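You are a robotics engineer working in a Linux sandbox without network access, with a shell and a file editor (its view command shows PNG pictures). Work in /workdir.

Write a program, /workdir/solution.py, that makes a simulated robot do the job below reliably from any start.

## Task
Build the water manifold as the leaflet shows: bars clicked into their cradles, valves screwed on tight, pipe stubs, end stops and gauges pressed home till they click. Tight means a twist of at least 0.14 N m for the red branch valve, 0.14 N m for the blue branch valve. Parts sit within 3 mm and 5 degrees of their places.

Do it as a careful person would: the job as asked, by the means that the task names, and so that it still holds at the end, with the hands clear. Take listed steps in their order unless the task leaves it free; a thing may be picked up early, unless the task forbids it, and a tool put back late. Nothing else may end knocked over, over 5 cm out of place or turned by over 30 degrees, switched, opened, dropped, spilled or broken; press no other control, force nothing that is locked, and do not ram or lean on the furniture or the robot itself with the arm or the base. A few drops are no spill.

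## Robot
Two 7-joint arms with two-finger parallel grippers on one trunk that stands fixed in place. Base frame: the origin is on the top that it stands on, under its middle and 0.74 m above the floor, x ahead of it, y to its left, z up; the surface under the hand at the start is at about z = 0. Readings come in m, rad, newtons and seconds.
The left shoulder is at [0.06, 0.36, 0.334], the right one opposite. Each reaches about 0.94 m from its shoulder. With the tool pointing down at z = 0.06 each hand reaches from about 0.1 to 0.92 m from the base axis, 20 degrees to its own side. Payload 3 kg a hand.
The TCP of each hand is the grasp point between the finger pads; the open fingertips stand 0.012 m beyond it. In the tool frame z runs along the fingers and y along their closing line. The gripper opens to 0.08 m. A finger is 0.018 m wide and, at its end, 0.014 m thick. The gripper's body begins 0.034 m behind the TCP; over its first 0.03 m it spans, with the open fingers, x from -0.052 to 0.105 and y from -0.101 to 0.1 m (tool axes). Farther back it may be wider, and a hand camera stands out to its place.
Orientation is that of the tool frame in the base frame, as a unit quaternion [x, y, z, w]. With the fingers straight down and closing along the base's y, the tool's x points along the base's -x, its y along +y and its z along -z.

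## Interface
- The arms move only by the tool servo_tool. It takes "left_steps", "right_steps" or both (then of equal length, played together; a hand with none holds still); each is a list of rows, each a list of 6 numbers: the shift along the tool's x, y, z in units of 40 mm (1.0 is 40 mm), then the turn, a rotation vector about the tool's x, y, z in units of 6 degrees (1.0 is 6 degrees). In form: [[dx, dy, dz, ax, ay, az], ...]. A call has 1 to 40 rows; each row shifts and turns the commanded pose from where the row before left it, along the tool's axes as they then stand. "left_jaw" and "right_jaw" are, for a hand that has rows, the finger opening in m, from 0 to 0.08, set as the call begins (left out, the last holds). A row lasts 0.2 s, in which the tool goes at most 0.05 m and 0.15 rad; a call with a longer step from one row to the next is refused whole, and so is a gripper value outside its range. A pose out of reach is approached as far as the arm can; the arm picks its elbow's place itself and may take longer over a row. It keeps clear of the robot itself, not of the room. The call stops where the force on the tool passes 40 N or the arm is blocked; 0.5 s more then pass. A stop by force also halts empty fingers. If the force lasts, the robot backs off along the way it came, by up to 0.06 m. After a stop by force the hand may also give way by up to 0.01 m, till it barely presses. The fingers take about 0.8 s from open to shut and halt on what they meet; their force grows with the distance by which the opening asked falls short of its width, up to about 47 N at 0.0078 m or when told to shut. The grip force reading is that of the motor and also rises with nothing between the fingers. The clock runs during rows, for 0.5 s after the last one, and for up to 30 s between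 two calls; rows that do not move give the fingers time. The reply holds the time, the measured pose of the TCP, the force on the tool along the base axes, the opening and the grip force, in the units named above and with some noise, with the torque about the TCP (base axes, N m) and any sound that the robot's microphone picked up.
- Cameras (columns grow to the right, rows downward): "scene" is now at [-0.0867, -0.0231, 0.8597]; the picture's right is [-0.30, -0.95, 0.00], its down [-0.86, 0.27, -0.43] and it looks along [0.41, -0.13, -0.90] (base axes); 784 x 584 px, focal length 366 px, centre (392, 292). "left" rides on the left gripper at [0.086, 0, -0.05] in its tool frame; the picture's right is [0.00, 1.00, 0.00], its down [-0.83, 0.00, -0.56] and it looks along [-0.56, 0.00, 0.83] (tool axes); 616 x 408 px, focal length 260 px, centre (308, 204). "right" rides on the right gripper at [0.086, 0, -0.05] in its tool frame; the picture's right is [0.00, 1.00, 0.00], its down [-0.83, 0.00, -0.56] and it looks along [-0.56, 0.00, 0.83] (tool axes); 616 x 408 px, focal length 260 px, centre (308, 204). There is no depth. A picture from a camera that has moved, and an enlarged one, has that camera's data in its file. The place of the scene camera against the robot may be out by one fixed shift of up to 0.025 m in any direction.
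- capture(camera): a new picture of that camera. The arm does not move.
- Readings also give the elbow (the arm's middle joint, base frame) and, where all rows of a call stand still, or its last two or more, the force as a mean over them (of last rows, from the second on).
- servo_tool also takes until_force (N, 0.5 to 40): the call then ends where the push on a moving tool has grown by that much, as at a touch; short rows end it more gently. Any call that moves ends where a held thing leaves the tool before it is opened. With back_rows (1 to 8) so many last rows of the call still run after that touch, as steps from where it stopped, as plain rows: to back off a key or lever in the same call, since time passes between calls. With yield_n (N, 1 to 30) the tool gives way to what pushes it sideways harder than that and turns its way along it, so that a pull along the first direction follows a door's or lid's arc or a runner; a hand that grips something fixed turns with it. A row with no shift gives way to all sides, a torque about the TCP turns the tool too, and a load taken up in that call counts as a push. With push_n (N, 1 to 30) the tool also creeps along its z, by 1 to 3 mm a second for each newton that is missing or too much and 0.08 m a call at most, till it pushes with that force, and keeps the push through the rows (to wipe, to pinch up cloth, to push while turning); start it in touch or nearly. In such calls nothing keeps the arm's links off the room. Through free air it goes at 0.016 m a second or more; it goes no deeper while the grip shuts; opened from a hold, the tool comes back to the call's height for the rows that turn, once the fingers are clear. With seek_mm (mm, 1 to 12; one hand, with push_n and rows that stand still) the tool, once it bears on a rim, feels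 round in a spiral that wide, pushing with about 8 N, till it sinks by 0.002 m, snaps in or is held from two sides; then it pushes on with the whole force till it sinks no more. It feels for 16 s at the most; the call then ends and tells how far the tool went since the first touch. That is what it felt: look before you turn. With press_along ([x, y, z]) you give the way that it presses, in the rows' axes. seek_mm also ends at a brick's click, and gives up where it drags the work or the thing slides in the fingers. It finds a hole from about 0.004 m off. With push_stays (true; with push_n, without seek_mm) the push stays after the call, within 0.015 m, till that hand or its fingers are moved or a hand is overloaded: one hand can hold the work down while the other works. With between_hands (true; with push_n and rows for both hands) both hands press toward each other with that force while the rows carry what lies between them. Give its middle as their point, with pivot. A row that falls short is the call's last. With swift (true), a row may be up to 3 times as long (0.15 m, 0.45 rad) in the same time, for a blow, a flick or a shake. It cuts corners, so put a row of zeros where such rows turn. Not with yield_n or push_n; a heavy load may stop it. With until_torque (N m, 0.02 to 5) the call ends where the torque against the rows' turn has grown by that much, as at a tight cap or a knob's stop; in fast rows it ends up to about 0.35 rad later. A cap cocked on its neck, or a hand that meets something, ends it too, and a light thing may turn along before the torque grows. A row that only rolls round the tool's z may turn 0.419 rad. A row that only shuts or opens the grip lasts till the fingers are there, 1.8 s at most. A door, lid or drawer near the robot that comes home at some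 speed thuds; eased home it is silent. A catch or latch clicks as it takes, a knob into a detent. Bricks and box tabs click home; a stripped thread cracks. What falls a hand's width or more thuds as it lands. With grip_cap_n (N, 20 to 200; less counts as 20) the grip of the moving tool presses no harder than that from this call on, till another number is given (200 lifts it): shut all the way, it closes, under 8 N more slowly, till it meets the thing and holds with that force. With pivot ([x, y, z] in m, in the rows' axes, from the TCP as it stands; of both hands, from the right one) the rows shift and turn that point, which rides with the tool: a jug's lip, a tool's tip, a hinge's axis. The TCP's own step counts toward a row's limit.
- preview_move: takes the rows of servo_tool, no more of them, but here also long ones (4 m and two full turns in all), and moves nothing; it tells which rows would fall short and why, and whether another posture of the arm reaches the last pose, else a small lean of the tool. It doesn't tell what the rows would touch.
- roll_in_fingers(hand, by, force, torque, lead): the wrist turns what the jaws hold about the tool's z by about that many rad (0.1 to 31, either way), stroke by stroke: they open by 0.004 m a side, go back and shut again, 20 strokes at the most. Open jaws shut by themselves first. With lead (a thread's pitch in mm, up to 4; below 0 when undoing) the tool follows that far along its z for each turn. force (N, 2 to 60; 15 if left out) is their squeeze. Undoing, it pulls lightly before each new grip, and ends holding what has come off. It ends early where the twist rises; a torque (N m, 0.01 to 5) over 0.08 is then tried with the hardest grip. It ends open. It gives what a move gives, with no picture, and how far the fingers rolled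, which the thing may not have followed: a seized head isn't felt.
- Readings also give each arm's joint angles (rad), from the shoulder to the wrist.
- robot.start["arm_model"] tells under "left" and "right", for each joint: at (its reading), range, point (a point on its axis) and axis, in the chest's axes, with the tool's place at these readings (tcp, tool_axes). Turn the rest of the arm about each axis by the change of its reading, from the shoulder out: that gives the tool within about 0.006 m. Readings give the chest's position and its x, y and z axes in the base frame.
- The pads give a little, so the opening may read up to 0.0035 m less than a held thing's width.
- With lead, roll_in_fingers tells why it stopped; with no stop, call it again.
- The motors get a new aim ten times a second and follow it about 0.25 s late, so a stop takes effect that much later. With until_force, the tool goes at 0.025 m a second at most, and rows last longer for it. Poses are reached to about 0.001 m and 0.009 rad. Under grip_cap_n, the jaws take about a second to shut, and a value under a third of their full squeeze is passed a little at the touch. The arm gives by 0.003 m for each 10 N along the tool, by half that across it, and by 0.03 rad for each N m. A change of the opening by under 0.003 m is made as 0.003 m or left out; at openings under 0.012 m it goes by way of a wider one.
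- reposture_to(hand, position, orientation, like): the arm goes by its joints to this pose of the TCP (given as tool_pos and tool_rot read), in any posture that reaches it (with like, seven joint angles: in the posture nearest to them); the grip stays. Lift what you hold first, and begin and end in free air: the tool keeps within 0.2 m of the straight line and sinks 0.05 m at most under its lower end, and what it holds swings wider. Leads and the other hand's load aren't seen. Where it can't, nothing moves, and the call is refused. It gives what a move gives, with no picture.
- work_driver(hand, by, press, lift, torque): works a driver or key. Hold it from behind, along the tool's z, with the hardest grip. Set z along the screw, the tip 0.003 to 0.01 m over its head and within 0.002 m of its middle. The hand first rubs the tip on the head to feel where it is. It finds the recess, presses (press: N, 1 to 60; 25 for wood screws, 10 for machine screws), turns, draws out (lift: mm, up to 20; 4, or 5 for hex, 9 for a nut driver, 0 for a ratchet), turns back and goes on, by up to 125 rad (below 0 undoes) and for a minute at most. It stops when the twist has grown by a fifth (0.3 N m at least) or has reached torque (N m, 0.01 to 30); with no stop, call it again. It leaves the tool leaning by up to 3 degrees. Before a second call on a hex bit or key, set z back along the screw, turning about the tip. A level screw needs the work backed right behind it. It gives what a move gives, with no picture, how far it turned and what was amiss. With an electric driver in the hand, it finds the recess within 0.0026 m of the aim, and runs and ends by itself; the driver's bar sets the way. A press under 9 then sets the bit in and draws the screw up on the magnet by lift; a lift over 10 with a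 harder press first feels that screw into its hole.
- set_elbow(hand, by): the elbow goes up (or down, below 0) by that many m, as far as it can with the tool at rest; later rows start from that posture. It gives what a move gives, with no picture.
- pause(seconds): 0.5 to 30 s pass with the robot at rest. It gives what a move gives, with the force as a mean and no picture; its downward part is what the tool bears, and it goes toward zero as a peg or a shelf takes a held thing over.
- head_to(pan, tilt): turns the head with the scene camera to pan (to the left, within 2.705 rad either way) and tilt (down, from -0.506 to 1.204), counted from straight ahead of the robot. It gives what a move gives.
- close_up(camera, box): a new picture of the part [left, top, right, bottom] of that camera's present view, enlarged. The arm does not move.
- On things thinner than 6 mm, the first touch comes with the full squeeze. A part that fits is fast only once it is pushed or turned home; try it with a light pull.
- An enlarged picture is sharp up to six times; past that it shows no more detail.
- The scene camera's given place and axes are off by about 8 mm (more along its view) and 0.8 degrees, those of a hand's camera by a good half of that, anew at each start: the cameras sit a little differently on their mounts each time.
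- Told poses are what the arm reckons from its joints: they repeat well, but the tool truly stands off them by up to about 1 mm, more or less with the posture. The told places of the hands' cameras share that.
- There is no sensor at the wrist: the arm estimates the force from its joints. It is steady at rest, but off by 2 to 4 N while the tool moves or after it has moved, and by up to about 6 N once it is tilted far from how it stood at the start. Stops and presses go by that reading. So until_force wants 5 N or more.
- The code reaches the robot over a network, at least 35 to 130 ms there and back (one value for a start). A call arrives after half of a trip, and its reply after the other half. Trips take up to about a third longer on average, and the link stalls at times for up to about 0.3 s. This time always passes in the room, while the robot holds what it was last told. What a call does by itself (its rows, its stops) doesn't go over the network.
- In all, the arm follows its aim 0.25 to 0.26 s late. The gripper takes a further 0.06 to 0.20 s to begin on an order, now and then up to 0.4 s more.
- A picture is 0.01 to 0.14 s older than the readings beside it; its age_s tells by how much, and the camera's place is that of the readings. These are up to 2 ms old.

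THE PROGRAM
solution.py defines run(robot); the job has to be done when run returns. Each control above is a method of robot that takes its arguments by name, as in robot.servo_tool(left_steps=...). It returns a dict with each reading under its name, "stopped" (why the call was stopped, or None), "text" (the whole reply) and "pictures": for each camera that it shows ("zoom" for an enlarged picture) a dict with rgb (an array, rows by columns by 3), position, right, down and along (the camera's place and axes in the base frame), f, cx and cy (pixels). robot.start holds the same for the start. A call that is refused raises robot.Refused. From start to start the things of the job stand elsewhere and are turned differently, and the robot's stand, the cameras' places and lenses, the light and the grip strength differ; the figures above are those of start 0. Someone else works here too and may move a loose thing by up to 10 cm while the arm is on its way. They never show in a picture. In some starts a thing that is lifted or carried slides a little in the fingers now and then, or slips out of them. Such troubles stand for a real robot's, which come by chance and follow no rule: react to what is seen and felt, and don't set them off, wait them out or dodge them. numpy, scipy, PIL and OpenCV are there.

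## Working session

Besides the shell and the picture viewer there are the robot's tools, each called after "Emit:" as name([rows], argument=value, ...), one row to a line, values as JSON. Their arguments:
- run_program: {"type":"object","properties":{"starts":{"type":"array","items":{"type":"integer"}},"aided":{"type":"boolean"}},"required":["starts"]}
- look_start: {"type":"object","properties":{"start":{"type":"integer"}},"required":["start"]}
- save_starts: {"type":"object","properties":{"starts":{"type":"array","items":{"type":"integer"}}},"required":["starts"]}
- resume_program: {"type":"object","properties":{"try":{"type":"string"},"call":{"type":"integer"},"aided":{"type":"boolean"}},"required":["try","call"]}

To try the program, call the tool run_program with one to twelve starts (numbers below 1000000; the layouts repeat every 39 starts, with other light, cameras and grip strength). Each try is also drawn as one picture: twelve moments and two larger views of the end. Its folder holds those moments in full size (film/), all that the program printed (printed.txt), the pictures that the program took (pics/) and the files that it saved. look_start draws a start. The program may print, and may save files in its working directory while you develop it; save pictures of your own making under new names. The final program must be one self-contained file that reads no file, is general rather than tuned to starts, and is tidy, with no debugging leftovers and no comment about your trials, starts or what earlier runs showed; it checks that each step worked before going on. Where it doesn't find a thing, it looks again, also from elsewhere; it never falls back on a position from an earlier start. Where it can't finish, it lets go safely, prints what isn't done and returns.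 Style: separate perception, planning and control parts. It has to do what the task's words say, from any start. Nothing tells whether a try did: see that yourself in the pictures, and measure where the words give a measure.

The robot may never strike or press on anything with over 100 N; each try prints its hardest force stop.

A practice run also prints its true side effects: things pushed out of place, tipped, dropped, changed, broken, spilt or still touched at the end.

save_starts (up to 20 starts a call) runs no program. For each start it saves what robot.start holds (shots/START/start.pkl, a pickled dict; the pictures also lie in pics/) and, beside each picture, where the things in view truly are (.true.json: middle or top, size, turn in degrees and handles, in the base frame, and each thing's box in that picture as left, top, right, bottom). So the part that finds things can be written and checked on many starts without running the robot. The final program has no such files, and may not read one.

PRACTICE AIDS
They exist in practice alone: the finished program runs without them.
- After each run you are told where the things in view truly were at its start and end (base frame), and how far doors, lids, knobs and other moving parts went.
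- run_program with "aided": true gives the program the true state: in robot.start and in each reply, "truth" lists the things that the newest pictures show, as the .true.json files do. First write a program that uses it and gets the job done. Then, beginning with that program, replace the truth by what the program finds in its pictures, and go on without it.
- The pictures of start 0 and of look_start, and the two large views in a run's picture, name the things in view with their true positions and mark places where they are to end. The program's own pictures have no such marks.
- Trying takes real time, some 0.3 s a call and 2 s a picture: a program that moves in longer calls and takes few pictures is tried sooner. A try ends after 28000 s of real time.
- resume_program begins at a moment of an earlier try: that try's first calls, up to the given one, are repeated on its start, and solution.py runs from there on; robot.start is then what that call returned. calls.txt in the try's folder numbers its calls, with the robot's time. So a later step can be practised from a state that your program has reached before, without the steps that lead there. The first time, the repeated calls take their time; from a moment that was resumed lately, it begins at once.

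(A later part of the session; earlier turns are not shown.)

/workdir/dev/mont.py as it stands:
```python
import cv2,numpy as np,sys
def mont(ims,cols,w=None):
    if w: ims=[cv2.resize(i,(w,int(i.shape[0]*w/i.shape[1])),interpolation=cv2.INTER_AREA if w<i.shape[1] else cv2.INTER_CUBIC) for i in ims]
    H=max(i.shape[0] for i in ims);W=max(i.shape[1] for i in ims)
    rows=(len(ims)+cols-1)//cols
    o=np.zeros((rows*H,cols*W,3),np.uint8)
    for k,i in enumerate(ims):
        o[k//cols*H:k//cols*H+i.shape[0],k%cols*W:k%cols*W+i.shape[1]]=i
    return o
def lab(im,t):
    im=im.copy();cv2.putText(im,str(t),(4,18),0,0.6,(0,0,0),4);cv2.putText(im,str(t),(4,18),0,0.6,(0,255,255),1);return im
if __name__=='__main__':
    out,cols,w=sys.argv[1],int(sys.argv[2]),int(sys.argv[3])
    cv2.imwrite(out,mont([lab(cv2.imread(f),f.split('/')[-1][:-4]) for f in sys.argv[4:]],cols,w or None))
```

```bash
cd /workdir && cat src/48_plan.py dev/trace.py dev/mkt.sh dev/ed.py
```

```text
# ======================================================================================
# Planning: the leaflet's steps, and the moves that take a part to its place
# ======================================================================================

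# How far each part's lower end lies under the rim of what it goes on, when it is home.
DEPTHS = {"bar": 15.5 * MM, "valve": STUD_TOP - BAR_TOP, "short stub": 20 * MM, "long stub": 20 * MM,
          "end stop": 19.5 * MM, "gauge": 19.5 * MM}
PICK_LIFT = 0.07


@dataclass(eq=False)
class Place:
    """Where a part belongs, on which other place, and how far that step has got."""
    part: Thing
    base: "Place" = None
    done: bool = False

    @property
    def goals(self):
        """The poses that are as good as the part's own."""
        turns = {"bar": (0, np.pi), "valve": (0,)}.get(self.part.kind, ALL_ROUND)
        return self.part.pose @ spin(EZ, np.array(turns))


def leaflet_steps(board):
    """The places in the leaflet's order; the long stubs go at opposite ends of the two rows."""
    places = []

    def add(kind, colour, pose, base):
        places.append(Place(Thing(kind, colour, pose), base))
        return places[-1]
    for colour, x in reversed(ROWS.items()):
        bar = add("bar", colour, board.pose @ shift(x, 0, CRADLE_FLOOR) @ spin(EZ, np.pi / 2), None)
        for k in (-1, 0, 1):
            valve = add("valve", colour, bar.part.pose @ shift(k * STUD_PITCH, 0, BAR_TOP) @ spin(EZ, np.pi / 2), bar)
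            kind = "long stub" if k == (1 if colour == RED else -1) else "short stub"
            stub = add(kind, colour, valve.part.pose @ shift(z=VALVE_TOP - DEPTHS[kind]), valve)
            cap = ("gauge", WHITE) if kind == "long stub" else ("end stop", BRASS)
            add(*cap, stub.part.pose @ shift(z=LENGTHS[kind] - DEPTHS[cap[0]]), stub)
    return sorted(places, key=lambda p: list(DEPTHS).index(p.part.kind))


@dataclass
class Move:
    """One hand takes a thing and leaves it in a new pose; `way` is "mount", "carry" or "slide"."""
    thing: Thing
    grasp: Grasp
    pick: Station
    drop: Station
    way: str

    def __post_init__(self):
        self.hand = self.pick.hand
        self.target = self.drop.tool @ self.grasp.hold
        self.cost = self.grasp.cost + self.pick.cost + self.drop.cost


def lean_of(tools):
    return np.arccos(np.clip(-tools[..., 2, 2], -1, 1))


def unreadiness(pose):
    """How many quarter turns it takes to stand a thing up."""
    return int(pose[2, 2] < 0.8) + int(pose[2, 2] < -0.8)


def varied(moves, count=3):
    """The best few of some moves that differ in where or how they leave a thing."""
    found = []
    for move in sorted(moves, key=lambda m: m.cost):
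        if len(found) < count and all(np.dot(gap(move.target, m.target), (12, 0.7)) > 1 for m in found):
            found.append(move)
    return found


def rested(thing, grasp, righted):
    """The tool pose that sets a thing down on the origin, turned toward upright or as it was; None if none does."""
    thing = Thing(thing.kind, thing.colour, grasp.tool @ grasp.hold)
    if not righted:
        turn = turn_onto(thing.pose[:3, :3] @ at_rest(thing.kind, thing.pose, 0)[2, :3], EZ)
    elif thing.axis[2] < -0.8:
        turn = spin(grasp.tool[:3, 1], -80 * DEG * np.sign(grasp.tool[2, 0]))
    else:
        turn = turn_onto(thing.axis, EZ)
    closing = (turn @ grasp.tool)[:3, 1]
    if abs(closing[2]) > 0.1:
        if righted:
            return None
        turn = turn_onto(closing, closing * (1 - EZ)) @ turn  # the thing rolls into its rest by itself
    turn = spin(EZ, -heading((turn @ grasp.tool)[:3, 1])) @ turn
    tool, bottom = turn @ grasp.tool, carry(turn, thing.points)[:, 2].min()
    fall = max(bottom + TIP_GAP - carry(tool, Load(grasp.opening).shape.corners)[:, 2].min(), 0)
    stands = thing.kind != "end stop" and not unreadiness(turn @ thing.pose)
    if fall > (1 if stands else 6) * MM or lean_of(tool) > 70 * DEG:
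        return None
    return shift(*-carry(turn, thing.middle)[:2], fall - bottom) @ tool


class Workspace:
    """What one hand can do with one thing among the others."""

    def __init__(self, planner, hand, thing, others):
        self.planner, self.hand, self.thing, self.others = planner, hand, thing, others
        self.room = planner.room(hand, others)

    def picks(self):
        """The grasps that the hand can get to, with their stations, the best first."""
        room, found = self.planner.room(self.hand, self.others + [self.thing]), []
        for opening, group in itertools.groupby(sorted(grasps(self.thing), key=lambda g: g.width), lambda g: g.opening):
            group = list(group)
            found += zip(group, self.planner.stations(room, [g.tool for g in group], opening, PICK_LIFT))
        return sorted((p for p in found if p[1]), key=lambda p: p[0].cost + p[1].cost)

    def moves(self, options, lift, way):
        """Moves for a list of options, each a grasp, its station, the tool pose to end in, and a cost."""
        found = []
        for opening in {option[0].opening for option in options}:
            group = [option for option in options if option[0].opening == opening]
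            drops = self.planner.stations(self.room, [option[2] for option in group], opening, lift)
            for (grasp, pick, _, cost), drop in zip(group, drops):
                if drop:
                    drop.cost += cost
                    found.append(Move(self.thing, grasp, pick, drop, way))
        return found

    def mountings(self, place, most_lean):
        options = [(grasp, pick, tool, 5 * lean_of(tool)) for grasp, pick in self.picks if grasp.lifts
                   for tool in place.goals @ inverse(grasp.hold)
                   if lean_of(tool) < most_lean and abs(tool[2, 1]) < 0.1]
        return sorted(self.moves(options[:150], DEPTHS[self.thing.kind] + 0.03, "mount"), key=lambda m: m.cost)[:2]

    def spots(self, fitters, count=8):
        """Open places in easy reach of this arm and of one that goes on from there, with their costs."""
        def stretch(arm):
            return ((np.linalg.norm(grid - arm.foot[:2], axis=1) - 0.45) / 0.2) ** 2
        scene = self.planner.scene
        grid = np.stack(np.meshgrid(*(np.arange(a, b, 0.02) for a, b in zip(*scene.bench))), -1).reshape(-1, 2)
        grid = grid[within(grid, scene.bench, 0.09) & (grid[:, 0] > 0.17)]
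        free = KDTree(self.room.points[:, :2]).query(grid)[0]
        cost = 4 * np.exp(-(free - 0.04) / 0.04) + np.linalg.norm(grid - self.thing.middle[:2], axis=1)
        cost += stretch(self.room.arm) + np.min([stretch(arm) for arm in fitters or [self.room.arm]], axis=0)
        cost[free < 0.04] = np.inf
        found = []
        while len(found) < count and np.isfinite(cost.min()):
            found.append((np.r_[grid[cost.argmin()], 0], cost.min()))
            cost[np.linalg.norm(grid - found[-1][0][:2], axis=1) < 0.09] = np.inf
        if self.thing.kind == "bar" and fitters:
            found += [(carry(scene.board.pose, (0, y, BOARD_TOP)), 2.0) for y in (0, 0.04, -0.04)]
        return found

    def set_downs(self, righted, fitters):
        rests = [(grasp, pick, rested(self.thing, grasp, righted)) for grasp, pick in self.picks if grasp.lifts]
        rests = [(*r, 15 * max(lean_of(r[2]) - 56 * DEG, 0)) for r in rests if r[2] is not None]
        options, spots = [], self.spots(fitters) if rests else []
        for grasp, pick, rest, steep in sorted(rests, key=lambda r: r[0].cost + r[1].cost + r[3])[:4]:
            points = Load(grasp.opening, self.thing, grasp.hold).points
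            for (spot, cost), yaw in itertools.product(spots, ALL_ROUND[::2]):
                tool = shift(*spot) @ spin(EZ, yaw) @ rest
                placed = carry(tool, points)
                free = self.room.nearest(placed[placed[:, 2] > spot[2] * 2.2], 0.06).min()
                if free > 0.012 and within(placed, self.room.bench, 0.04).all():
                    options.append((grasp, pick, tool, steep + cost + 2 * np.exp(-(free - 0.012) / 0.015)))
        return varied(self.moves(options, 0.05, "carry"))

    def slides(self):
        """Moves that pull the thing along the bench into the open."""
        options, arm = [], self.room.arm
        for grasp, pick in self.picks[:2]:
            load = Load(grasp.width, self.thing, grasp.hold)
            steps = np.array([(d * flat(a), turn) for d in (0.05, 0.1, 0.16) for a in ALL_ROUND[::2]
                              for turn in (0, 0.5, -0.5)], dtype=object)
            offsets, turns = np.stack(steps[:, 0]), steps[:, 1].astype(float)
            q, ok = np.tile(pick.low, (len(steps), 1)), np.ones(len(steps), bool)
            least = min(self.room.nearest(self.thing.points).min() - 1 * MM, 6 * MM)
            for share in np.linspace(0, 1, 13)[1:]:
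                tools = frame(p=share * offsets) @ spin(EZ, share * turns, grasp.tool[:3, 3]) @ grasp.tool
                q, reached = arm.follow(q, tools)
                points = carry(tools, load.points)
                free = self.room.nearest(points).min(1)
                ok &= reached & (arm.margin(q) > 0.02) & (self.room.link_clearance(q, load) > 0) & (free > least)
                ok &= (self.room.hand_clearance(tools, load)[0] > 2 * MM) & within(points, self.room.bench, 0.02).all(1)
            options += [(grasp, pick, tool, 4 * np.exp(-room / 0.015)) for tool, room in zip(tools[ok], free[ok])]
        return varied(self.moves(options, 0.05, "slide"), 4)

    def passable(self, move):
        """Whether the thing can be taken from the one station to the other."""
        load = Load(move.grasp.width, move.thing, move.grasp.hold)
        return move.way == "slide" or Router(self.room, load, move.pick.posture, move.drop.posture).route() is not None


class Planner:
    """Chooses the next move from what is known of the room."""

    def __init__(self, arms, scene, posture_of):
        self.arms, self.scene, self.posture_of = arms, scene, posture_of
        self.shunned = []  # stations that did not work out

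    def room(self, hand, things):
        return Room(self.arms[hand], things, self.arms[other(hand)].balls(PARKS), self.scene.bench)

    def stations(self, room, tools, opening, lift):
        """Stations for some tool poses; those near ones that did not work out cost more."""
        found = stations(room, np.array(tools).reshape(-1, 4, 4), Load(opening), lift, self.posture_of(room.arm.hand))
        for station, bad in itertools.product(filter(None, found), self.shunned):
            distance, angle = gap(station.tool, bad.tool)
            station.cost += 3 * (station.hand == bad.hand and distance < 0.03 and angle < 0.5)
        return found

    def over(self, point, others, opening, lift=0.05):
        """For each hand, its stations that point straight down at a point."""
        tools = frame(pointing_down(ALL_ROUND), point)
        return {hand: list(filter(None, self.stations(self.room(hand, others), tools, opening, lift))) for hand in HANDS}

    def free_roll(self, station, opening):
        """How far a hand can roll back and on at a station, by its last joint alone."""
        room, load = self.room(station.hand, self.scene.things), Load(opening)
        arm, rolls = room.arm, np.arange(-60, 61) * 5 * DEG
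        q = station.low + np.outer(rolls, np.eye(7)[6] * (arm.axes[6] @ arm.tool[:3, 2]))
        clear = (q[:, 6] > arm.low[6] + 0.15) & (q[:, 6] < arm.high[6] - 0.15)
        clear[clear] = room.link_clearance(q[clear], load) > 0
        clear[clear] = np.isfinite(crowding(room, station.tool @ spin(EZ, rolls[clear]), load, station.lift))
        back, on = (np.argmin(np.r_[side, False]) for side in (clear[59::-1], clear[61:]))
        return rolls[60 - back], rolls[60 + on]

    def turning_station(self, point, opening):
        """A station over a point where a hand has room to roll, with that room; None if there is none."""
        options = [(station, *self.free_roll(station, opening)) for found in self.over(point, self.scene.things, opening).values()
                   for station in sorted(found, key=lambda s: s.cost)[:9:2]]
        return min((o for o in options if o[2] - o[1] > 79 * DEG), key=lambda o: o[0].cost + 10 / (o[2] - o[1]), default=None)

    def fitters(self, place, others):
        """The arms that can work at a place."""
        found = self.over(carry(place.part.pose, TOP_GRIPS[place.part.kind][0] * EZ), others, 0.04)
        return [self.arms[hand] for hand in HANDS if len(found[hand]) > 3]

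    def plan(self, thing, place, others, spare, patience=None):
        """The first move of a thing's way to its place, with up to `spare` moves that only shift it.

        Without a place, the thing is just put out of the way.
        """
        spaces = {hand: Workspace(self, hand, thing, others) for hand in HANDS}
        patience = patience or itertools.repeat(True, 24)

        def leads_on(move, left):
            rest = at_rest(thing.kind, move.target, max(carry(move.target, thing.shape.corners)[:, 2].min(), 0))
            return next(patience, False) and self.plan(Thing(thing.kind, thing.colour, rest), place, others, left, patience)

        def first(moves_of, left=None):
            for move in sorted((m for space in spaces.values() for m in moves_of(space)), key=lambda m: m.cost):
                if spaces[move.hand].passable(move) and (left is None or not place or leads_on(move, left)):
                    return move
            return None
        heavy = thing.kind in ("bar", "valve")
        move = place and first(lambda space: space.mountings(place, (31 if heavy else 63) * DEG))
        if move or (standing(thing) and not spare):
            return move
        fitters = self.fitters(place, others) if place else []
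        if not standing(thing) and thing.kind not in LENGTHS:
            move = first(lambda space: space.set_downs(True, fitters), spare)
        if not move and place and thing.kind == "bar":
            move = first(lambda space: space.mountings(place, 63 * DEG))
        if not move and spare:
            move = first(lambda space: space.set_downs(False, fitters), spare - 1) or first(Workspace.slides, spare - 1)
        return move

    def next_move(self, place):
        """A move for the handiest part of the right kind, else one that clears a neighbour away."""
        parts = [t for t in self.scene.loose if (t.kind, t.colour) == (place.part.kind, place.part.colour)]
        parts.sort(key=lambda t: (not self.scene.on_board(t), unreadiness(t.pose), np.linalg.norm(t.middle - place.part.middle)))
        neighbours = [t for t in self.scene.loose if t.kind != "rack" and not t.racked and t not in parts and any(
            np.linalg.norm(t.middle - part.middle) < 0.06 + part.shape.radius + t.shape.radius for part in parts)]
        strays = list(filter(self.scene.on_board, parts))
        tries = [(t, place, spare) for group in (strays, parts[len(strays):]) for spare in (0, 1, 2) for t in group]
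        tries += [(t, None, 1) for t in parts + neighbours]
        moves = (self.plan(thing, goal, without(self.scene.things, thing), spare) for thing, goal, spare in tries)
        return next(filter(None, moves), None)

    def hemmed_in(self, places):
        """The loose parts by the board that the manifold will keep the hands from, once it has grown."""
        board, order = self.scene.board, list(DEPTHS)
        for thing in [t for t in self.scene.loose if t.kind in ("valve", "end stop", "gauge")]:
            if board.shape.distance(carry(inverse(board.pose), thing.points)).min() < 0.09:
                built = self.scene.fixed + [p.part for p in places if order.index(p.part.kind) <= order.index(thing.kind)]
                if not any(g.cost + s.cost < 8 for hand in HANDS for g, s in Workspace(self, hand, thing, built).picks):
                    yield thing


# ---------------- development tracing ----------------
import time,pickle,traceback,os
_L=open('log.txt','w');_J={}
def _log(*a):
    t=_J['job'].body.reading['t'] if _J else 0
    print('%6.1f #%d'%(t,_J.get('n',0)),*a,file=_L,flush=True)
def _mm(v): return np.round(np.asarray(v)*1000,1).tolist()
def _dg(v): return np.round(np.asarray(v)/DEG,1).tolist()
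def _d(A,B):
    D=inverse(A)@B;return _mm(D[:3,3]),_dg(rotvec(D[:3,:3]))
def _wrap(cls,name,before=None,after=None):
    old=getattr(cls,name)
    def new(self,*a,**k):
        c=before(self,*a,**k) if before else None
        r=old(self,*a,**k)
        if after: after(self,c,r,*a,**k)
        return r
    setattr(cls,name,new)
def _wire(v,things,name):
    im=np.ascontiguousarray(v.rgb[...,::-1])
    for t in things:
        P,n,i=outline(v,t,things,count=500)
        for u in v.project(P).round().astype(int): im[u[1],u[0]]=(0,255,0)
    cv2.imwrite('o%04d_%s.jpg'%(_J['n'],name),im)
class _R:
    def __init__(s,r): s.r=r;s.start=r.start;s.Refused=r.Refused
    def __getattr__(s,n):
        f=getattr(s.r,n)
        def g(**k):
            _J['n']=_J.get('n',0)+1
            try: r=f(**k)
            except s.r.Refused as e: _J['n']-=1;_log('REFUSED',n,str(e)[:40]);raise
            for p in (r.get('pictures') or {}).values(): p['nums']=[_J.get('p',0)];_J['p']=_J.get('p',0)+1
            if n=='roll_in_fingers' or r.get('heard') or r.get('stopped'):
                h=k.get('hand') or ('left' if 'left_steps' in k else 'right')
                st=str(r.get('stopped'));st=st.replace('the force on the tool changed by as much as was asked','touch').split(';')[0][-70:]
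                _log('   ',n[:5],st,'heard',r.get('heard'),'pos',_mm(r.get(h+'_tool_pos',0)),'F',r.get(h+'_force'),'w',r.get(h+'_gripper_width'),*(('rolled',r.get('fingers rolled'),r.get('strokes'),'M',r.get(h+'_moment')) if n[0:2]=='ro' else ()))
            return r
        return g
def _scene(j): return [(t.kind,t.colour,t.pose) for t in j.scene.things]
_wrap(Pilot,'survey',None,lambda s,c,r:(_log('survey',len(s.scene.loose),'missing',dict(s.scene.missing()),'board',_mm(s.scene.board.pose[:3,3]),[_mm(c.on_tool[:3,3]) for c in s.cameras.values()]),pickle.dump(_scene(s),open('scene.pkl','wb'))))
_wrap(Pilot,'look_over',lambda s,p:_log('LOOK_OVER',_mm(p)))
_wrap(Pilot,'look_everywhere',lambda s,p:_log('LOOK_EVERYWHERE',dict(s.scene.missing())))
_wrap(Planner,'next_move',lambda s,p:time.process_time(),lambda s,c,m,p:(_log('PLAN',p.part,'%.0fs'%(time.process_time()-c),*((m.hand,m.way,m.thing,_mm(m.thing.middle),'w',_mm(m.grasp.width),'lean',_dg([lean_of(m.pick.tool),lean_of(m.drop.tool)]),'to',_mm(m.drop.tool[:3,3]),'cost %.1f'%m.cost) if m else ('NONE',))),pickle.dump(_scene(s),open('scene_last.pkl','wb'))))
_fp=Body.fine_picture
def _fine(s,h): p=_fp(s,h);p['nums']=list(range(p['nums'][0],p['nums'][0]+4));return p
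Body.fine_picture=_fine
def _cv(s,c,v,shot): v.spec=(shot.picture.get('nums'),None,s.cast,[carry(shot.tool,f.corners) for f in hand_shape(round(shot.opening/MM)).solids[:4]],shot.balls);v.cam=s
_wrap(Camera,'view',None,_cv)
_D=open('dump.pkl','wb')
def _dump(tag,views,things,extra): pickle.dump((tag,_J['n'],[(v.spec[0],v.pose)+v.spec[2:] for v in views],[(t.kind,t.colour,t.pose) for t in things],extra),_D);_D.flush()
def _str(s,c,r,views,*a):
    new=[t for t in s.loose if t not in c[0]];_log('  STRAYS %.0fs'%(time.process_time()-c[1]),[(str(t),_mm(t.middle),t.pose[2,:3].round(2).tolist()) for t in new],'missing',dict(s.missing()))
    if views: _wire(views[0],s.things,'stray')
_wrap(Scene,'add_strays',lambda s,v,*a:(_dump('stray',v,s.things,a),(list(s.loose),time.process_time()))[1],_str)
_wrap(Scene,'confirm',None,lambda s,c,r,t,v:r or (_log('  UNCONFIRMED',t,_mm(t.middle)),_wire(v[0],s.things,'unconf')))
def _upd(s,c,r,views,*a):
    new=[t for t in s.loose if t not in c];gone=[t for t in c if t not in s.loose]
    if a and views and (new or gone):
        _log('  update new',[(str(t),_mm(t.middle),round(t.axis[2],1)) for t in new],'gone',[(str(t),_mm(t.middle)) for t in gone]);_wire(views[0],s.things,'upd')
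_wrap(Scene,'update',lambda s,v,*a:(_dump('update',v,s.things,a[:2]),list(s.loose))[1],_upd)
_wrap(Fitter,'approach',None,lambda s,c,r,m:_log('  approach',None if r is None else _d(m.grasp.tool,r)))
_wrap(Fitter,'take',None,lambda s,c,r,m,t:_log('  took w',s.body.width(m.hand),s.body.reading[m.hand+'_gripper_force']))
_fih=fit_in_hand
def fit_in_hand(thing,tool,w,views,others):
    p=thing.pose;_dump('hold',views,others,(thing.kind,thing.colour,p,tool,w));r=_fih(thing,tool,w,views,others);D=inverse(tool)@thing.pose@inverse(p)@tool
    _log('  hold %.2f'%r,_mm(D[:3,3]),_dg(rotvec(D[:3,:3])));_J['views']=views;_wire(views[-1],[thing]+others,'hold');return r
def _aim(s,c,r,p):
    _J['home']=r;part=r@s.hold;_log('  aim part-nominal',_mm(part[:3,3]-p.part.pose[:3,3]),'tool',_mm(r[:3,3]))
_wrap(Fitter,'aim',None,_aim)
_wrap(Fitter,'seek',None,lambda s,c,r,h,home:_log('  SEEK left',_mm(r),_mm(s.body.tool(h)[:3,3]-home[:3,3])))
_wrap(Fitter,'press',None,lambda s,c,r,h,z,*m:_log('  press',r,'F',(s.body.force(h)-z).round(0).tolist(),'zero',z.round(0).tolist()))
def _rel(s,lift):
    if s.move.way=='mount' and 'home' in _J: _log('  release at home+',_mm(s.body.tool(s.move.hand)[:3,3]-_J['home'][:3,3]),_d(_J['home'],s.body.tool(s.move.hand))[1])
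_wrap(Fitter,'release',_rel)
_wrap(Fitter,'press_home',lambda s,p:_log('PRESS_HOME',p))
_wrap(Screwer,'study',None,lambda s,c,r,h,v,a:_log('  valve %.2f'%r[1],*_d(v.pose,r[0].pose)))
_wrap(Screwer,'screw',lambda s,p:_log('SCREW',p.part,_mm(p.part.pose[:3,3])),lambda s,c,r,p:_log('  screwed',p.done))
_wrap(Planner,'turning_station',None,lambda s,c,r,*a:_log('  turning',r and (r[0].hand,_dg(r[1:]),round(r[0].cost,1))))
_wrap(Fitter,'put_on',None,lambda s,c,r,p:_log('  on: above',_mm(r[1]),'F',(s.body.force(s.move.hand)-r[0]).round(1).tolist()))
_wrap(Fitter,'shuffle',None,lambda s,c,r,h,z,a:_log('  SHUFFLE',_mm(s.body.tool(h)[:3,3]-_J['home'][:3,3])))
_wrap(Body,'reaches',None,lambda s,c,r,h,g:r or _log('  NO REACH',h,_mm(g[:3,3]),s.posture(h).tolist()))
def _sw(s,c,r,h,q,*a):
    if np.abs(s.posture(h)-q).max()>.3: _log('  POSTURE OFF',h,q.round(2).tolist(),s.posture(h).round(2).tolist())
_wrap(Body,'swing',None,_sw)
_C=open('calls.pkl','wb')
def _call(s,c,r,name,**k):
    pickle.dump((_J['n'],name,k,{a:b for a,b in r.items() if a not in('pictures','text')}),_C);_C.flush()
_wrap(Body,'call',None,_call)
_wrap(Job,'recover',lambda s,h,e:_log('SETBACK',h,e,'w',s.body.width(h)))
def run(robot):
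    t0=time.time();job=_J['job']=Job(_R(robot))
    try: job.work()
    except Exception as e: _log('CRASH',traceback.format_exc());print('CRASH',repr(e))
    job.finish();_log('END',[str(p.part) for p in job.places if not p.done],'real',round(time.time()-t0),'cpu',round(time.process_time()))
#!/bin/bash
# traced build; optional extra file
cd /workdir; cat src/*.py dev/trace.py $1 > solution.py; python3 -m pyflakes solution.py 2>/dev/null | head; python3 -c "import ast;ast.parse(open('solution.py').read())"
def sub(p,*pairs):
    p='/workdir/'+p;s=open(p).read()
    for a,b in zip(pairs[::2],pairs[1::2]):
        assert s.count(a)==1,(p,s.count(a),a[:70]);s=s.replace(a,b)
    open(p,'w').write(s)
def cut(p,start,end,new):
    p='/workdir/'+p;s=open(p).read();assert s.count(start)==1,(s.count(start),start);i=s.index(start);j=s.index(end,i+1) if end else len(s)
    open(p,'w').write(s[:i]+new+s[j:])
```

```bash
cd /workdir && cat dev/x3.py; for s in 0 3 4 5 7 16 31; do echo == $s; grep -i -A3 "UNDO\|TIGHT" runs/032_start$s/log.txt | cut -c1-220 | head -12; done
```

```text
_ls=leaflet_steps
def leaflet_steps(b): return [p for p in _ls(b) if p.part.colour==BLUE and p.part.kind in('bar','valve')]
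def _grip_tight(job,place):
    """hand down on a tight valve, square to the lever; jaws open"""
    S=job.screwer;body=job.body;valve=place.part
    station,back,on=job.planner.turning_station(carry(valve.pose,S.HEIGHT*EZ),S.OPENING);hand=station.hand;across=min(on-back,np.pi)
    job.fitter.go(station,S.OPENING);body.roll(hand,back+across);seen,score=S.study(hand,valve,-across)
    sq=(heading(body.tool(hand)[:3,0])-heading(seen.pose[:3,0]))%S.FLATS+S.FLATS;body.roll(hand,sq)
    tool=frame(pointing_down(heading(-body.tool(hand)[:3,0])),(*seen.pose[:2,3],station.tool[2,3]));job.fitter.lower(hand,tool);body.settle(hand,tool)
    free=body.tool(hand)[:3,3];body.stay(hand,2);z=body.force(hand);body.stay(hand,jaw=0.0);body.stay(hand,2);body.nudge(hand,(body.tool(hand)[:3,3]-free)*(1,1,0))
    return hand,z
def _undo(job,place):
    body=job.body;hand,z=_grip_tight(job,place);out=[];h0=heading(body.tool(hand)[:3,0]);m0=body.moment(hand)[2]
    for a in [.7]*12+[-.7]*30:
        body.servo(hand,[[0,0,0,0,0,a/6]]+[[0.]*6]*2);out.append((round(-wrap(heading(body.tool(hand)[:3,0])-h0)/DEG,1),round(body.moment(hand)[2]-m0,2),round(body.width(hand)*1e3,1)))
    _log('UNDO',[tuple(map(float,o)) for o in out]);body.stay(hand,jaw=.036);job.fitter.lift(hand,.05)
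def _pops(job,place):
    body=job.body;ax=job.scene.board.pose[:3,:3]
    for name,way,step in (('along',ax[:,1],.4),('across',ax[:,0],.3),('-across',-ax[:,0],.3),('up',EZ,.6)):
        hand,z=_grip_tight(job,place);c=body.clicks;p0=body.tool(hand)[:3,3];out=[];k=0
        for k in range(1,16):
            body.nudge(hand,way*step*MM);out.append((round(float((body.tool(hand)[:3,3]-p0)@way*1e3),1),round(float((z-body.force(hand))@way),1)))
            if body.clicks<c or abs(out[-1][1])>22: break
        popped=body.clicks<c;body.nudge(hand,-way*step*MM*k);back=body.clicks-c;body.stay(hand,jaw=.036);job.fitter.lift(hand,.05)
        _log('POP',name,popped,out,'after return',back,'after release',body.clicks-c)
        if body.clicks<c: _log('  re-press',job.fitter.press_home(place.part))
_w=Job.work
def _work(s):
    _w(s);v=s.places[1:]
    if all(p.done for p in v): _undo(s,v[0]);_pops(s,v[1]);_undo(s,v[2]);_undo(s,v[1])
Job.work=_work
== 0
 948.4 #721 UNDO [(0.6, -0.12, 23.5), (1.1, 0.06, 23.2), (1.7, 0.04, 23.2), (2.7, 0.08, 23.2), (3.4, 0.01, 23.0), (4.1, -0.03, 23.0), (4.9, -0.04, 22.7), (5.3, -0.01, 22.7), (6.1, 0.01, 22.7), (6.4, 0.19, 22.7), (7.1, 0.
 951.0 #723   turning ('left', [-55.0, 250.0], np.float64(2.0))
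 959.9 #733   valve 0.60 [-1.7, 0.6, 0.7] [-0.0, 0.0, -0.0]
 997.9 #760 POP along False [(0.0, -0.3), (0.0, -0.4), (0.1, 2.5), (0.1, 2.5), (0.1, 2.5), (0.1, 5.0), (0.1, 5.0), (0.1, 5.0), (0.2, 7.7), (0.2, 7.7), (0.2, 12.3), (0.2, 12.3), (0.2, 12.3), (0.2, 12.2), (0.3, 15.2)] afte
--
1207.4 #930 UNDO [(0.5, 0.04, 23.5), (1.2, 0.03, 23.5), (2.3, 0.03, 23.2), (2.9, -0.05, 23.2), (3.8, -0.07, 23.0), (4.4, -0.1, 23.0), (4.9, -0.12, 23.0), (6.1, -0.17, 22.7), (6.2, -0.09, 22.7), (6.6, 0.03, 22.7), (7.4, 0
1210.0 #932   turning ('left', [-45.0, 260.0], np.float64(2.0))
1219.1 #942   valve 0.64 [-1.6, 0.7, 0.7] [0.0, 0.0, 0.1]
1281.8 #993 UNDO [(0.6, 0.01, 23.5), (1.2, 0.08, 23.5), (1.7, 0.15, 23.5), (2.7, 0.15, 23.2), (3.4, 0.07, 23.0), (4.3, 0.15, 23.0), (4.9, 0.06, 23.0), (5.8, -0.15, 23.0), (6.2, -0.1, 22.7), (6.9, -0.03, 22.7), (7.4, -0.0
1292.0 #998 END [] real 1393 cpu 83
== 3
1102.5 #838 UNDO [(0.5, 0.06, 23.5), (0.9, 0.0, 23.5), (1.9, -0.03, 23.2), (2.5, -0.04, 23.2), (3.3, -0.09, 23.2), (4.0, -0.15, 23.2), (4.7, -0.17, 23.0), (5.4, -0.18, 23.0), (6.2, -0.09, 22.7), (6.7, 0.02, 22.7), (7.3, 
1105.0 #840   turning ('left', [-45.0, 260.0], np.float64(2.0))
1113.7 #850   valve 0.66 [-0.7, 1.7, 1.4] [-0.0, -0.0, 2.8]
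1150.7 #877 POP along False [(0.0, -0.5), (0.0, -0.5), (0.0, -0.4), (0.1, 4.4), (0.1, 4.5), (0.1, 4.6), (0.2, 7.2), (0.2, 7.4), (0.2, 7.4), (0.2, 12.5), (0.2, 12.4), (0.3, 12.4), (0.3, 12.4), (0.3, 15.3), (0.3, 15.3)] af
--
1360.5 #1049 UNDO [(0.6, 0.01, 23.5), (1.1, 0.01, 23.5), (2.2, -0.18, 23.2), (2.9, -0.13, 23.2), (3.6, -0.24, 23.2), (4.3, -0.22, 23.0), (5.0, -0.14, 23.0), (5.9, -0.08, 22.7), (6.3, -0.02, 22.7), (6.8, 0.03, 22.7), (7.4
1363.0 #1051   turning ('left', [-45.0, 260.0], np.float64(2.0))
1372.0 #1061   valve 0.66 [-0.8, 1.8, 1.2] [-0.0, -0.0, 3.5]
1433.3 #1112 UNDO [(0.5, 0.02, 23.5), (1.2, -0.02, 23.5), (2.1, -0.07, 23.2), (2.6, -0.02, 23.2), (3.4, -0.12, 23.2), (4.1, -0.12, 23.2), (4.8, -0.13, 23.0), (5.7, -0.16, 22.7), (6.2, -0.16, 22.7), (6.8, -0.08, 22.7), (7
1448.1 #1121 END [] real 1572 cpu 106
== 4
1284.0 #919 UNDO [(0.1, 0.23, 24.4), (0.7, 0.26, 24.4), (1.7, 0.24, 24.4), (2.4, 0.18, 24.4), (3.0, 0.2, 24.4), (3.8, 0.23, 24.4), (4.4, 0.19, 24.4), (4.9, 0.22, 24.4), (6.1, 0.15, 24.2), (6.8, 0.06, 24.2), (7.5, 0.03, 2
1287.0 #921   turning ('right', [-90.0, 220.0], np.float64(2.1))
1296.0 #931   valve 0.55 [0.4, 0.4, 1.9] [0.0, -0.0, 0.2]
1334.9 #958 POP along False [(0.1, 5.1), (0.1, 5.1), (0.0, 5.2), (0.1, 8.4), (0.1, 8.4), (0.1, 8.4), (0.1, 11.4), (0.1, 13.4), (0.2, 16.1), (0.2, 16.1), (0.2, 16.1), (0.2, 18.9), (0.2, 18.8), (0.2, 18.7), (0.2, 22.5)] af
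--
1548.3 #1130 UNDO [(0.1, 0.21, 24.4), (0.7, 0.24, 24.4), (1.7, 0.26, 24.4), (2.3, 0.25, 24.4), (3.0, 0.24, 24.4), (3.7, 0.26, 24.4), (4.2, 0.22, 24.4), (5.0, 0.26, 24.2), (5.7, 0.25, 24.2), (6.4, 0.18, 24.2), (7.5, 0.2, 
1551.0 #1132   turning ('right', [-90.0, 220.0], np.float64(2.0))
1559.6 #1142   valve 0.54 [0.4, 0.3, 1.8] [0.0, -0.0, -0.7]
1623.4 #1193 UNDO [(0.1, 0.19, 24.4), (1.1, 0.17, 24.4), (1.7, 0.25, 24.4), (2.4, 0.16, 24.4), (3.0, 0.23, 24.4), (3.7, 0.24, 24.4), (4.8, 0.23, 24.2), (5.4, 0.24, 24.2), (6.2, 0.05, 24.2), (6.6, 0.04, 24.2), (7.3, 0.05,
1640.1 #1202 END [] real 1780 cpu 151
== 5
1116.4 #868 UNDO [(0.5, 0.0, 23.5), (1.3, 0.03, 23.5), (1.8, -0.02, 23.5), (2.8, -0.04, 23.2), (3.4, -0.06, 23.2), (4.2, -0.1, 23.0), (4.9, -0.11, 23.0), (5.6, -0.09, 23.0), (6.3, -0.13, 22.7), (7.0, -0.05, 22.7), (7.4, 
1118.9 #870   turning ('left', [-45.0, 260.0], np.float64(2.0))
1127.5 #880   valve 0.60 [1.6, 2.3, 1.5] [-0.0, -0.0, -6.1]
1164.3 #907 POP along False [(0.1, 2.8), (0.1, 2.7), (0.1, 5.6), (0.1, 5.6), (0.1, 5.6), (0.2, 8.4), (0.2, 9.9), (0.2, 12.8), (0.2, 12.8), (0.3, 15.7), (0.3, 15.7), (0.3, 15.7), (0.4, 18.7), (0.4, 18.6), (1.0, 18.6)] aft
--
1373.4 #1079 UNDO [(1.1, -0.01, 23.2), (1.7, -0.05, 23.2), (2.4, -0.05, 23.0), (3.2, -0.11, 23.0), (3.9, -0.07, 23.0), (4.6, -0.1, 22.7), (5.2, 0.05, 22.7), (5.4, 0.08, 22.7), (6.2, 0.25, 22.7), (6.6, 0.32, 22.7), (7.1, 
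1376.1 #1081   turning ('left', [-45.0, 260.0], np.float64(2.0))
1385.2 #1091   valve 0.64 [1.9, 2.5, 1.8] [0.0, 0.0, 4.1]
1446.1 #1142 UNDO [(0.7, -0.01, 23.2), (1.3, -0.03, 23.2), (1.8, -0.07, 23.2), (2.5, -0.1, 23.0), (3.3, -0.08, 23.0), (4.0, -0.08, 23.0), (4.7, -0.12, 22.7), (5.3, -0.01, 22.7), (5.7, 0.06, 22.7), (6.5, 0.16, 22.7), (7.1
1455.3 #1147 END [] real 1632 cpu 106
== 7
1157.4 #852 UNDO [(0.5, 0.15, 23.6), (1.2, 0.15, 23.4), (1.7, 0.16, 23.4), (2.7, 0.15, 23.2), (3.4, 0.07, 23.2), (4.1, 0.0, 23.0), (4.9, -0.11, 23.0), (5.6, -0.09, 22.8), (6.3, -0.07, 22.8), (6.8, 0.02, 22.6), (7.2, 0.08
1159.9 #854   turning ('left', [-45.0, 260.0], np.float64(2.0))
1168.8 #864   valve 0.67 [-1.6, 1.3, 0.5] [-0.0, -0.0, -0.9]
1195.9 #884     servo None heard pop pos [361.0, -247.1, 112.3] F [1.5, -7.0, -0.4] w 0.0236
--
1453.0 #1086 UNDO [(0.5, 0.04, 23.6), (1.0, 0.07, 23.6), (1.9, 0.07, 23.4), (2.5, 0.07, 23.4), (3.5, -0.04, 23.2), (4.5, 0.01, 23.0), (4.9, 0.05, 23.0), (5.7, 0.1, 23.0), (6.4, 0.09, 22.8), (6.9, 0.21, 22.6), (7.5, 0.2, 
1455.5 #1088   turning ('left', [-45.0, 260.0], np.float64(2.0))
1464.8 #1098   valve 0.65 [-1.7, 1.2, 1.3] [-0.0, 0.0, 0.3]
1527.2 #1149 UNDO [(0.6, -0.01, 23.6), (1.5, 0.0, 23.4), (2.0, -0.01, 23.4), (2.9, -0.08, 23.2), (3.6, -0.07, 23.2), (4.4, -0.08, 23.2), (5.2, -0.13, 23.0), (5.9, -0.23, 22.8), (6.3, -0.2, 22.8), (6.9, -0.12, 22.6), (7.6
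1544.9 #1158 END [] real 1643 cpu 118
== 16
1229.4 #860 UNDO [(0.7, 0.09, 23.7), (1.4, 0.06, 23.4), (2.3, 0.09, 23.4), (2.7, 0.05, 23.4), (3.6, -0.01, 23.4), (4.2, -0.04, 23.1), (4.8, -0.03, 23.1), (5.8, 0.0, 22.9), (6.5, -0.03, 22.9), (7.0, 0.05, 22.9), (7.4, 0.1
1232.2 #862   turning ('left', [-225.0, 80.0], np.float64(2.1))
1244.7 #873   valve 0.62 [-0.8, 1.0, 1.3] [0.0, 0.0, 3.3]
1283.4 #900 POP along False [(0.0, -0.0), (0.0, -0.2), (0.1, 4.3), (0.1, 4.3), (0.1, 4.3), (0.1, 7.0), (0.1, 7.1), (0.1, 7.0), (0.1, 6.9), (0.2, 11.3), (0.2, 11.2), (0.2, 11.2), (0.2, 13.8), (0.2, 13.7), (0.2, 13.6)] aft
--
1508.8 #1075 UNDO [(0.4, 0.08, 23.7), (1.0, 0.04, 23.7), (2.2, 0.07, 23.4), (2.6, 0.08, 23.4), (3.5, 0.05, 23.4), (4.2, 0.07, 23.1), (4.8, 0.09, 23.1), (5.4, 0.06, 22.9), (6.1, 0.04, 22.9), (7.0, 0.08, 22.9), (7.4, 0.18,
1511.5 #1077   turning ('left', [-220.0, 90.0], np.float64(2.1))
1523.2 #1088   valve 0.59 [-0.8, 1.2, 1.2] [-0.0, -0.0, 3.2]
1587.9 #1139 UNDO [(0.5, 0.06, 23.7), (1.2, 0.09, 23.4), (1.9, 0.08, 23.4), (2.4, 0.08, 23.4), (3.1, 0.06, 23.4), (4.2, -0.04, 23.1), (4.9, 0.01, 23.1), (5.5, 0.0, 22.9), (6.1, 0.0, 22.9), (6.8, -0.04, 22.9), (7.5, 0.14,
1604.4 #1148 END [] real 1665 cpu 131
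== 31
1359.3 #939 UNDO [(0.7, -0.19, 23.2), (1.3, -0.18, 23.2), (1.9, -0.19, 23.1), (2.8, -0.29, 23.0), (3.6, -0.25, 23.0), (4.4, -0.21, 22.8), (4.8, -0.13, 22.8), (5.3, -0.03, 22.7), (5.8, 0.08, 22.7), (6.4, 0.2, 22.7), (6.8,
1362.0 #941   turning ('left', [-40.0, 265.0], np.float64(2.1))
1371.5 #951   valve 0.61 [0.4, 0.9, 1.0] [0.0, 0.0, -0.4]
1408.2 #976 POP along False [(0.0, -1.2), (0.0, -0.5), (0.0, -0.3), (0.1, 2.6), (0.0, 2.6), (0.1, 7.2), (0.1, 7.1), (0.1, 7.1), (0.1, 7.1), (0.2, 9.9), (0.2, 9.8), (0.2, 9.8), (0.2, 12.5), (0.2, 12.4), (0.1, 16.8)] after
--
1629.3 #1147 UNDO [(0.5, -0.06, 23.4), (1.5, -0.02, 23.2), (2.3, -0.08, 23.2), (3.0, -0.06, 23.1), (3.8, -0.1, 23.0), (4.5, -0.15, 23.0), (5.3, -0.16, 22.8), (5.4, -0.1, 22.8), (6.1, -0.01, 22.7), (6.5, 0.15, 22.7), (7.3
1632.2 #1149   turning ('left', [-40.0, 265.0], np.float64(2.1))
1642.0 #1159   valve 0.62 [0.6, 0.8, 1.0] [0.0, 0.0, 2.7]
1707.0 #1210 UNDO [(0.7, -0.01, 23.2), (1.2, -0.04, 23.2), (1.9, -0.09, 23.2), (2.8, -0.12, 23.1), (3.4, -0.1, 23.0), (4.2, -0.17, 23.0), (5.0, -0.09, 22.8), (5.4, 0.07, 22.7), (5.9, 0.11, 22.7), (6.3, 0.22, 22.7), (6.9,
1724.4 #1219 END [] real 1856 cpu 195
```

```bash
cd /workdir && ls runs/032_start21/o*upd* runs/032_start21/o*unconf* 2>/dev/null | head -20; grep -n "525\|52[0-9]\.[0-9], -31" runs/032_start21/log.txt | cut -c1-230 | head -14; cat dev/common.py | head -70
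```

```text
runs/032_start21/o0374_upd.jpg
runs/032_start21/o0536_upd.jpg
runs/032_start21/o0543_upd.jpg
runs/032_start21/o0548_upd.jpg
runs/032_start21/o0555_upd.jpg
runs/032_start21/o0560_upd.jpg
runs/032_start21/o0567_upd.jpg
runs/032_start21/o0572_upd.jpg
runs/032_start21/o0579_upd.jpg
runs/032_start21/o0584_upd.jpg
runs/032_start21/o0591_upd.jpg
runs/032_start21/o0596_upd.jpg
runs/032_start21/o0603_upd.jpg
runs/032_start21/o0608_upd.jpg
runs/032_start21/o0615_upd.jpg
runs/032_start21/o0620_upd.jpg
runs/032_start21/o0627_upd.jpg
runs/032_start21/o0632_upd.jpg
runs/032_start21/o0639_upd.jpg
runs/032_start21/o0644_upd.jpg
65: 741.9 #531 PLAN blue valve 3s right carry blue valve [526.0, -316.8, 14.0] w 24.5 lean [28.0, 62.0] to [540.2, -313.1, 59.4] cost 9.2
66: 750.3 #536   update new [('end stop', [511.6, -298.4, 12.5], np.float64(1.0))] gone [('blue valve', [526.5, -318.8, 14.0])]
68: 750.3 #536 LOOK_OVER [526.5, -318.8, 14.0]
69: 758.2 #543   update new [('blue valve', [524.8, -318.0, 14.0], np.float64(0.0))] gone [('end stop', [512.0, -302.4, 12.5])]
70: 758.2 #543 PLAN blue valve 2s right carry blue valve [524.8, -318.0, 14.0] w 24.5 lean [28.0, 62.0] to [522.6, -314.0, 59.4] cost 8.7
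71: 768.3 #548   update new [] gone [('blue valve', [525.9, -319.1, 14.0])]
73: 768.3 #548 LOOK_OVER [525.9, -319.1, 14.0]
74: 776.4 #555   update new [('blue valve', [524.9, -318.0, 14.0], np.float64(0.0))] gone []
75: 776.4 #555 PLAN blue valve 2s right carry blue valve [524.9, -318.0, 14.0] w 24.5 lean [28.0, 62.0] to [522.6, -314.0, 59.4] cost 8.7
76: 787.0 #560   update new [] gone [('blue valve', [525.7, -319.1, 14.0])]
78: 787.0 #560 LOOK_OVER [525.7, -319.1, 14.0]
79: 794.8 #567   update new [('blue valve', [525.1, -317.7, 14.0], np.float64(0.0))] gone []
80: 794.8 #567 PLAN blue valve 2s right carry blue valve [525.1, -317.7, 14.0] w 24.5 lean [28.0, 62.0] to [540.2, -313.1, 59.4] cost 8.7
81: 804.9 #572   update new [] gone [('blue valve', [525.5, -319.1, 14.0])]
import sys,glob,json,pickle,time,os
sys.path.insert(0,'/workdir/dev')
from mont import mont,lab
for _f in sorted(glob.glob('/workdir/src/*.py')): exec(compile(open(_f).read(),_f,'exec'))
def loadpic(f):
    f=f.rsplit('.',1)[0] if f.endswith(('.png','.json')) else f
    d=json.load(open(f+'.json'))
    d={k:(np.array(v) if isinstance(v,list) else v) for k,v in d.items()}
    d['rgb']=np.ascontiguousarray(cv2.imread(f+'.png')[...,::-1]);return d
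PAL=np.array([[60,90,60],[110,150,190],[0,220,255],[0,0,255],[255,60,0],[255,255,255],[110,110,110],[255,0,255]],float)
def showclass(v): return (np.moveaxis(v.share,0,-1)/255@PAL[:7]).clip(0,255).astype('u1')
def overlay(v,things,im=None,others=None,col=(0,255,0),k=1):
    im=np.ascontiguousarray(v.rgb[...,::-1]) if im is None else im
    if k!=1 and im.shape[1]==v.size[0]: im=cv2.resize(im,None,fx=k,fy=k,interpolation=cv2.INTER_CUBIC)
    for t in things:
        P,n,i=outline(v,t,others or things,count=900)
        for u in (v.project(P)+.5)*k-.5: im[int(round(u[1])),int(round(u[0]))]=col
    return im
def wire(v,things,im=None,col=(255,0,255),k=1):
    im=np.ascontiguousarray(v.rgb[...,::-1]) if im is None else im
    if k!=1 and im.shape[1]==v.size[0]: im=cv2.resize(im,None,fx=k,fy=k,interpolation=cv2.INTER_CUBIC)
    for t in things:
        for s in t.shape.solids:
            c=carry(t.pose,s.corners)
            if v.local(c)[:,2].min()<0.005: continue
            u=cv2.convexHull(((v.project(c)+.5)*k-.5).astype('f4'))
            cv2.polylines(im,[(u*16).astype('i4')],True,col,1,cv2.LINE_AA,4)
    return im
def load_survey(d):
    D=pickle.load(open(d+'/survey.pkl','rb'))
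    shots={h:[[Shot(dict(p,rgb=cv2.imdecode(p['rgb'],1)),o,b) for p,o,b in l] for l in D['shots'][h]] for h in HANDS}
    cams={}
    for h in HANDS:
        c=Camera.__new__(Camera);c.on_tool=D['on_tool'][h];c.mount=np.eye(4);c.cast=0.;cams[h]=c
    return D,shots,cams
def truth_of(s):
    out=[]
    for f in glob.glob('/workdir/shots/%d/pics/*.true.json'%(s%39)):
        for t in json.load(open(f))['things']:
            if not any(u['name']==t['name'] and np.linalg.norm(np.subtract(u['centre'],t['centre']))<0.005 for u in out): out.append(t)
    return out
def kind_of(name):
    w=name.split();return {'bar':'bar','valve':'valve','stub':w[0]+' stub','stop':'end stop','gauge':'gauge','holder':'rack'}.get(w[-1])
def draw(things,k=500):
    im=np.zeros((int(.95*k),int(1.9*k),3),'u1');f=lambda p:np.c_[(0.95-p[:,1])*k,(0.82-p[:,0])*k]
    for t in things:
        for s in t.shape.solids:
            cv2.polylines(im,[(cv2.convexHull(f(carry(t.pose,s.corners)).astype('f4'))*16).astype('i4')],True,PAL[s.colour].tolist(),1,cv2.LINE_AA,4)
    return im
def load_scene(f,s):
    start=pickle.load(open('/workdir/shots/%d/start.pkl'%(s%39),'rb'));arms={h:Arm(start,h) for h in HANDS}
    sc=Scene([a.foot for a in arms.values()]);sc.unseen=[]
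    for t in [Thing(*t) for t in pickle.load(open(f,'rb'))]:
        if t.kind=='board': sc.set_board(t)
        elif t.kind=='leaflet': sc.fixed.append(t)
        elif t.kind not in('mast','arm foot'): sc.loose.append(t)
    return arms,sc
np.set_printoptions(precision=3,suppress=True,linewidth=200)
def picture_of(d,nums):
    fs=sorted(glob.glob(d+'/pics/*.png'),key=lambda f:int(f.split('/')[-1].split('_')[0]))[3:];ps=[loadpic(fs[n]) for n in nums]
    if len(ps)==4: return {**ps[0],'rgb':np.vstack([np.hstack([ps[0]['rgb'],ps[1]['rgb']]),np.hstack([ps[2]['rgb'],ps[3]['rgb']])])}
    return ps[0]
def told(p): return frame(Rotation.from_matrix(np.transpose([p['right'],p['down'],p['along']])).as_matrix(),p['position'])
def calls(d):
    out=[];f=open(d+'/calls.pkl','rb')
    while 1:
        try: out.append(pickle.load(f))
        except Exception: return out
def view_of(d,spec):
    nums,mount,cast,fingers,balls=spec;p=picture_of(d,nums);v=View(p,told(p)@mount if mount[2,2]>.9 else mount,cast);v.mask_robot(fingers,balls);return v
```

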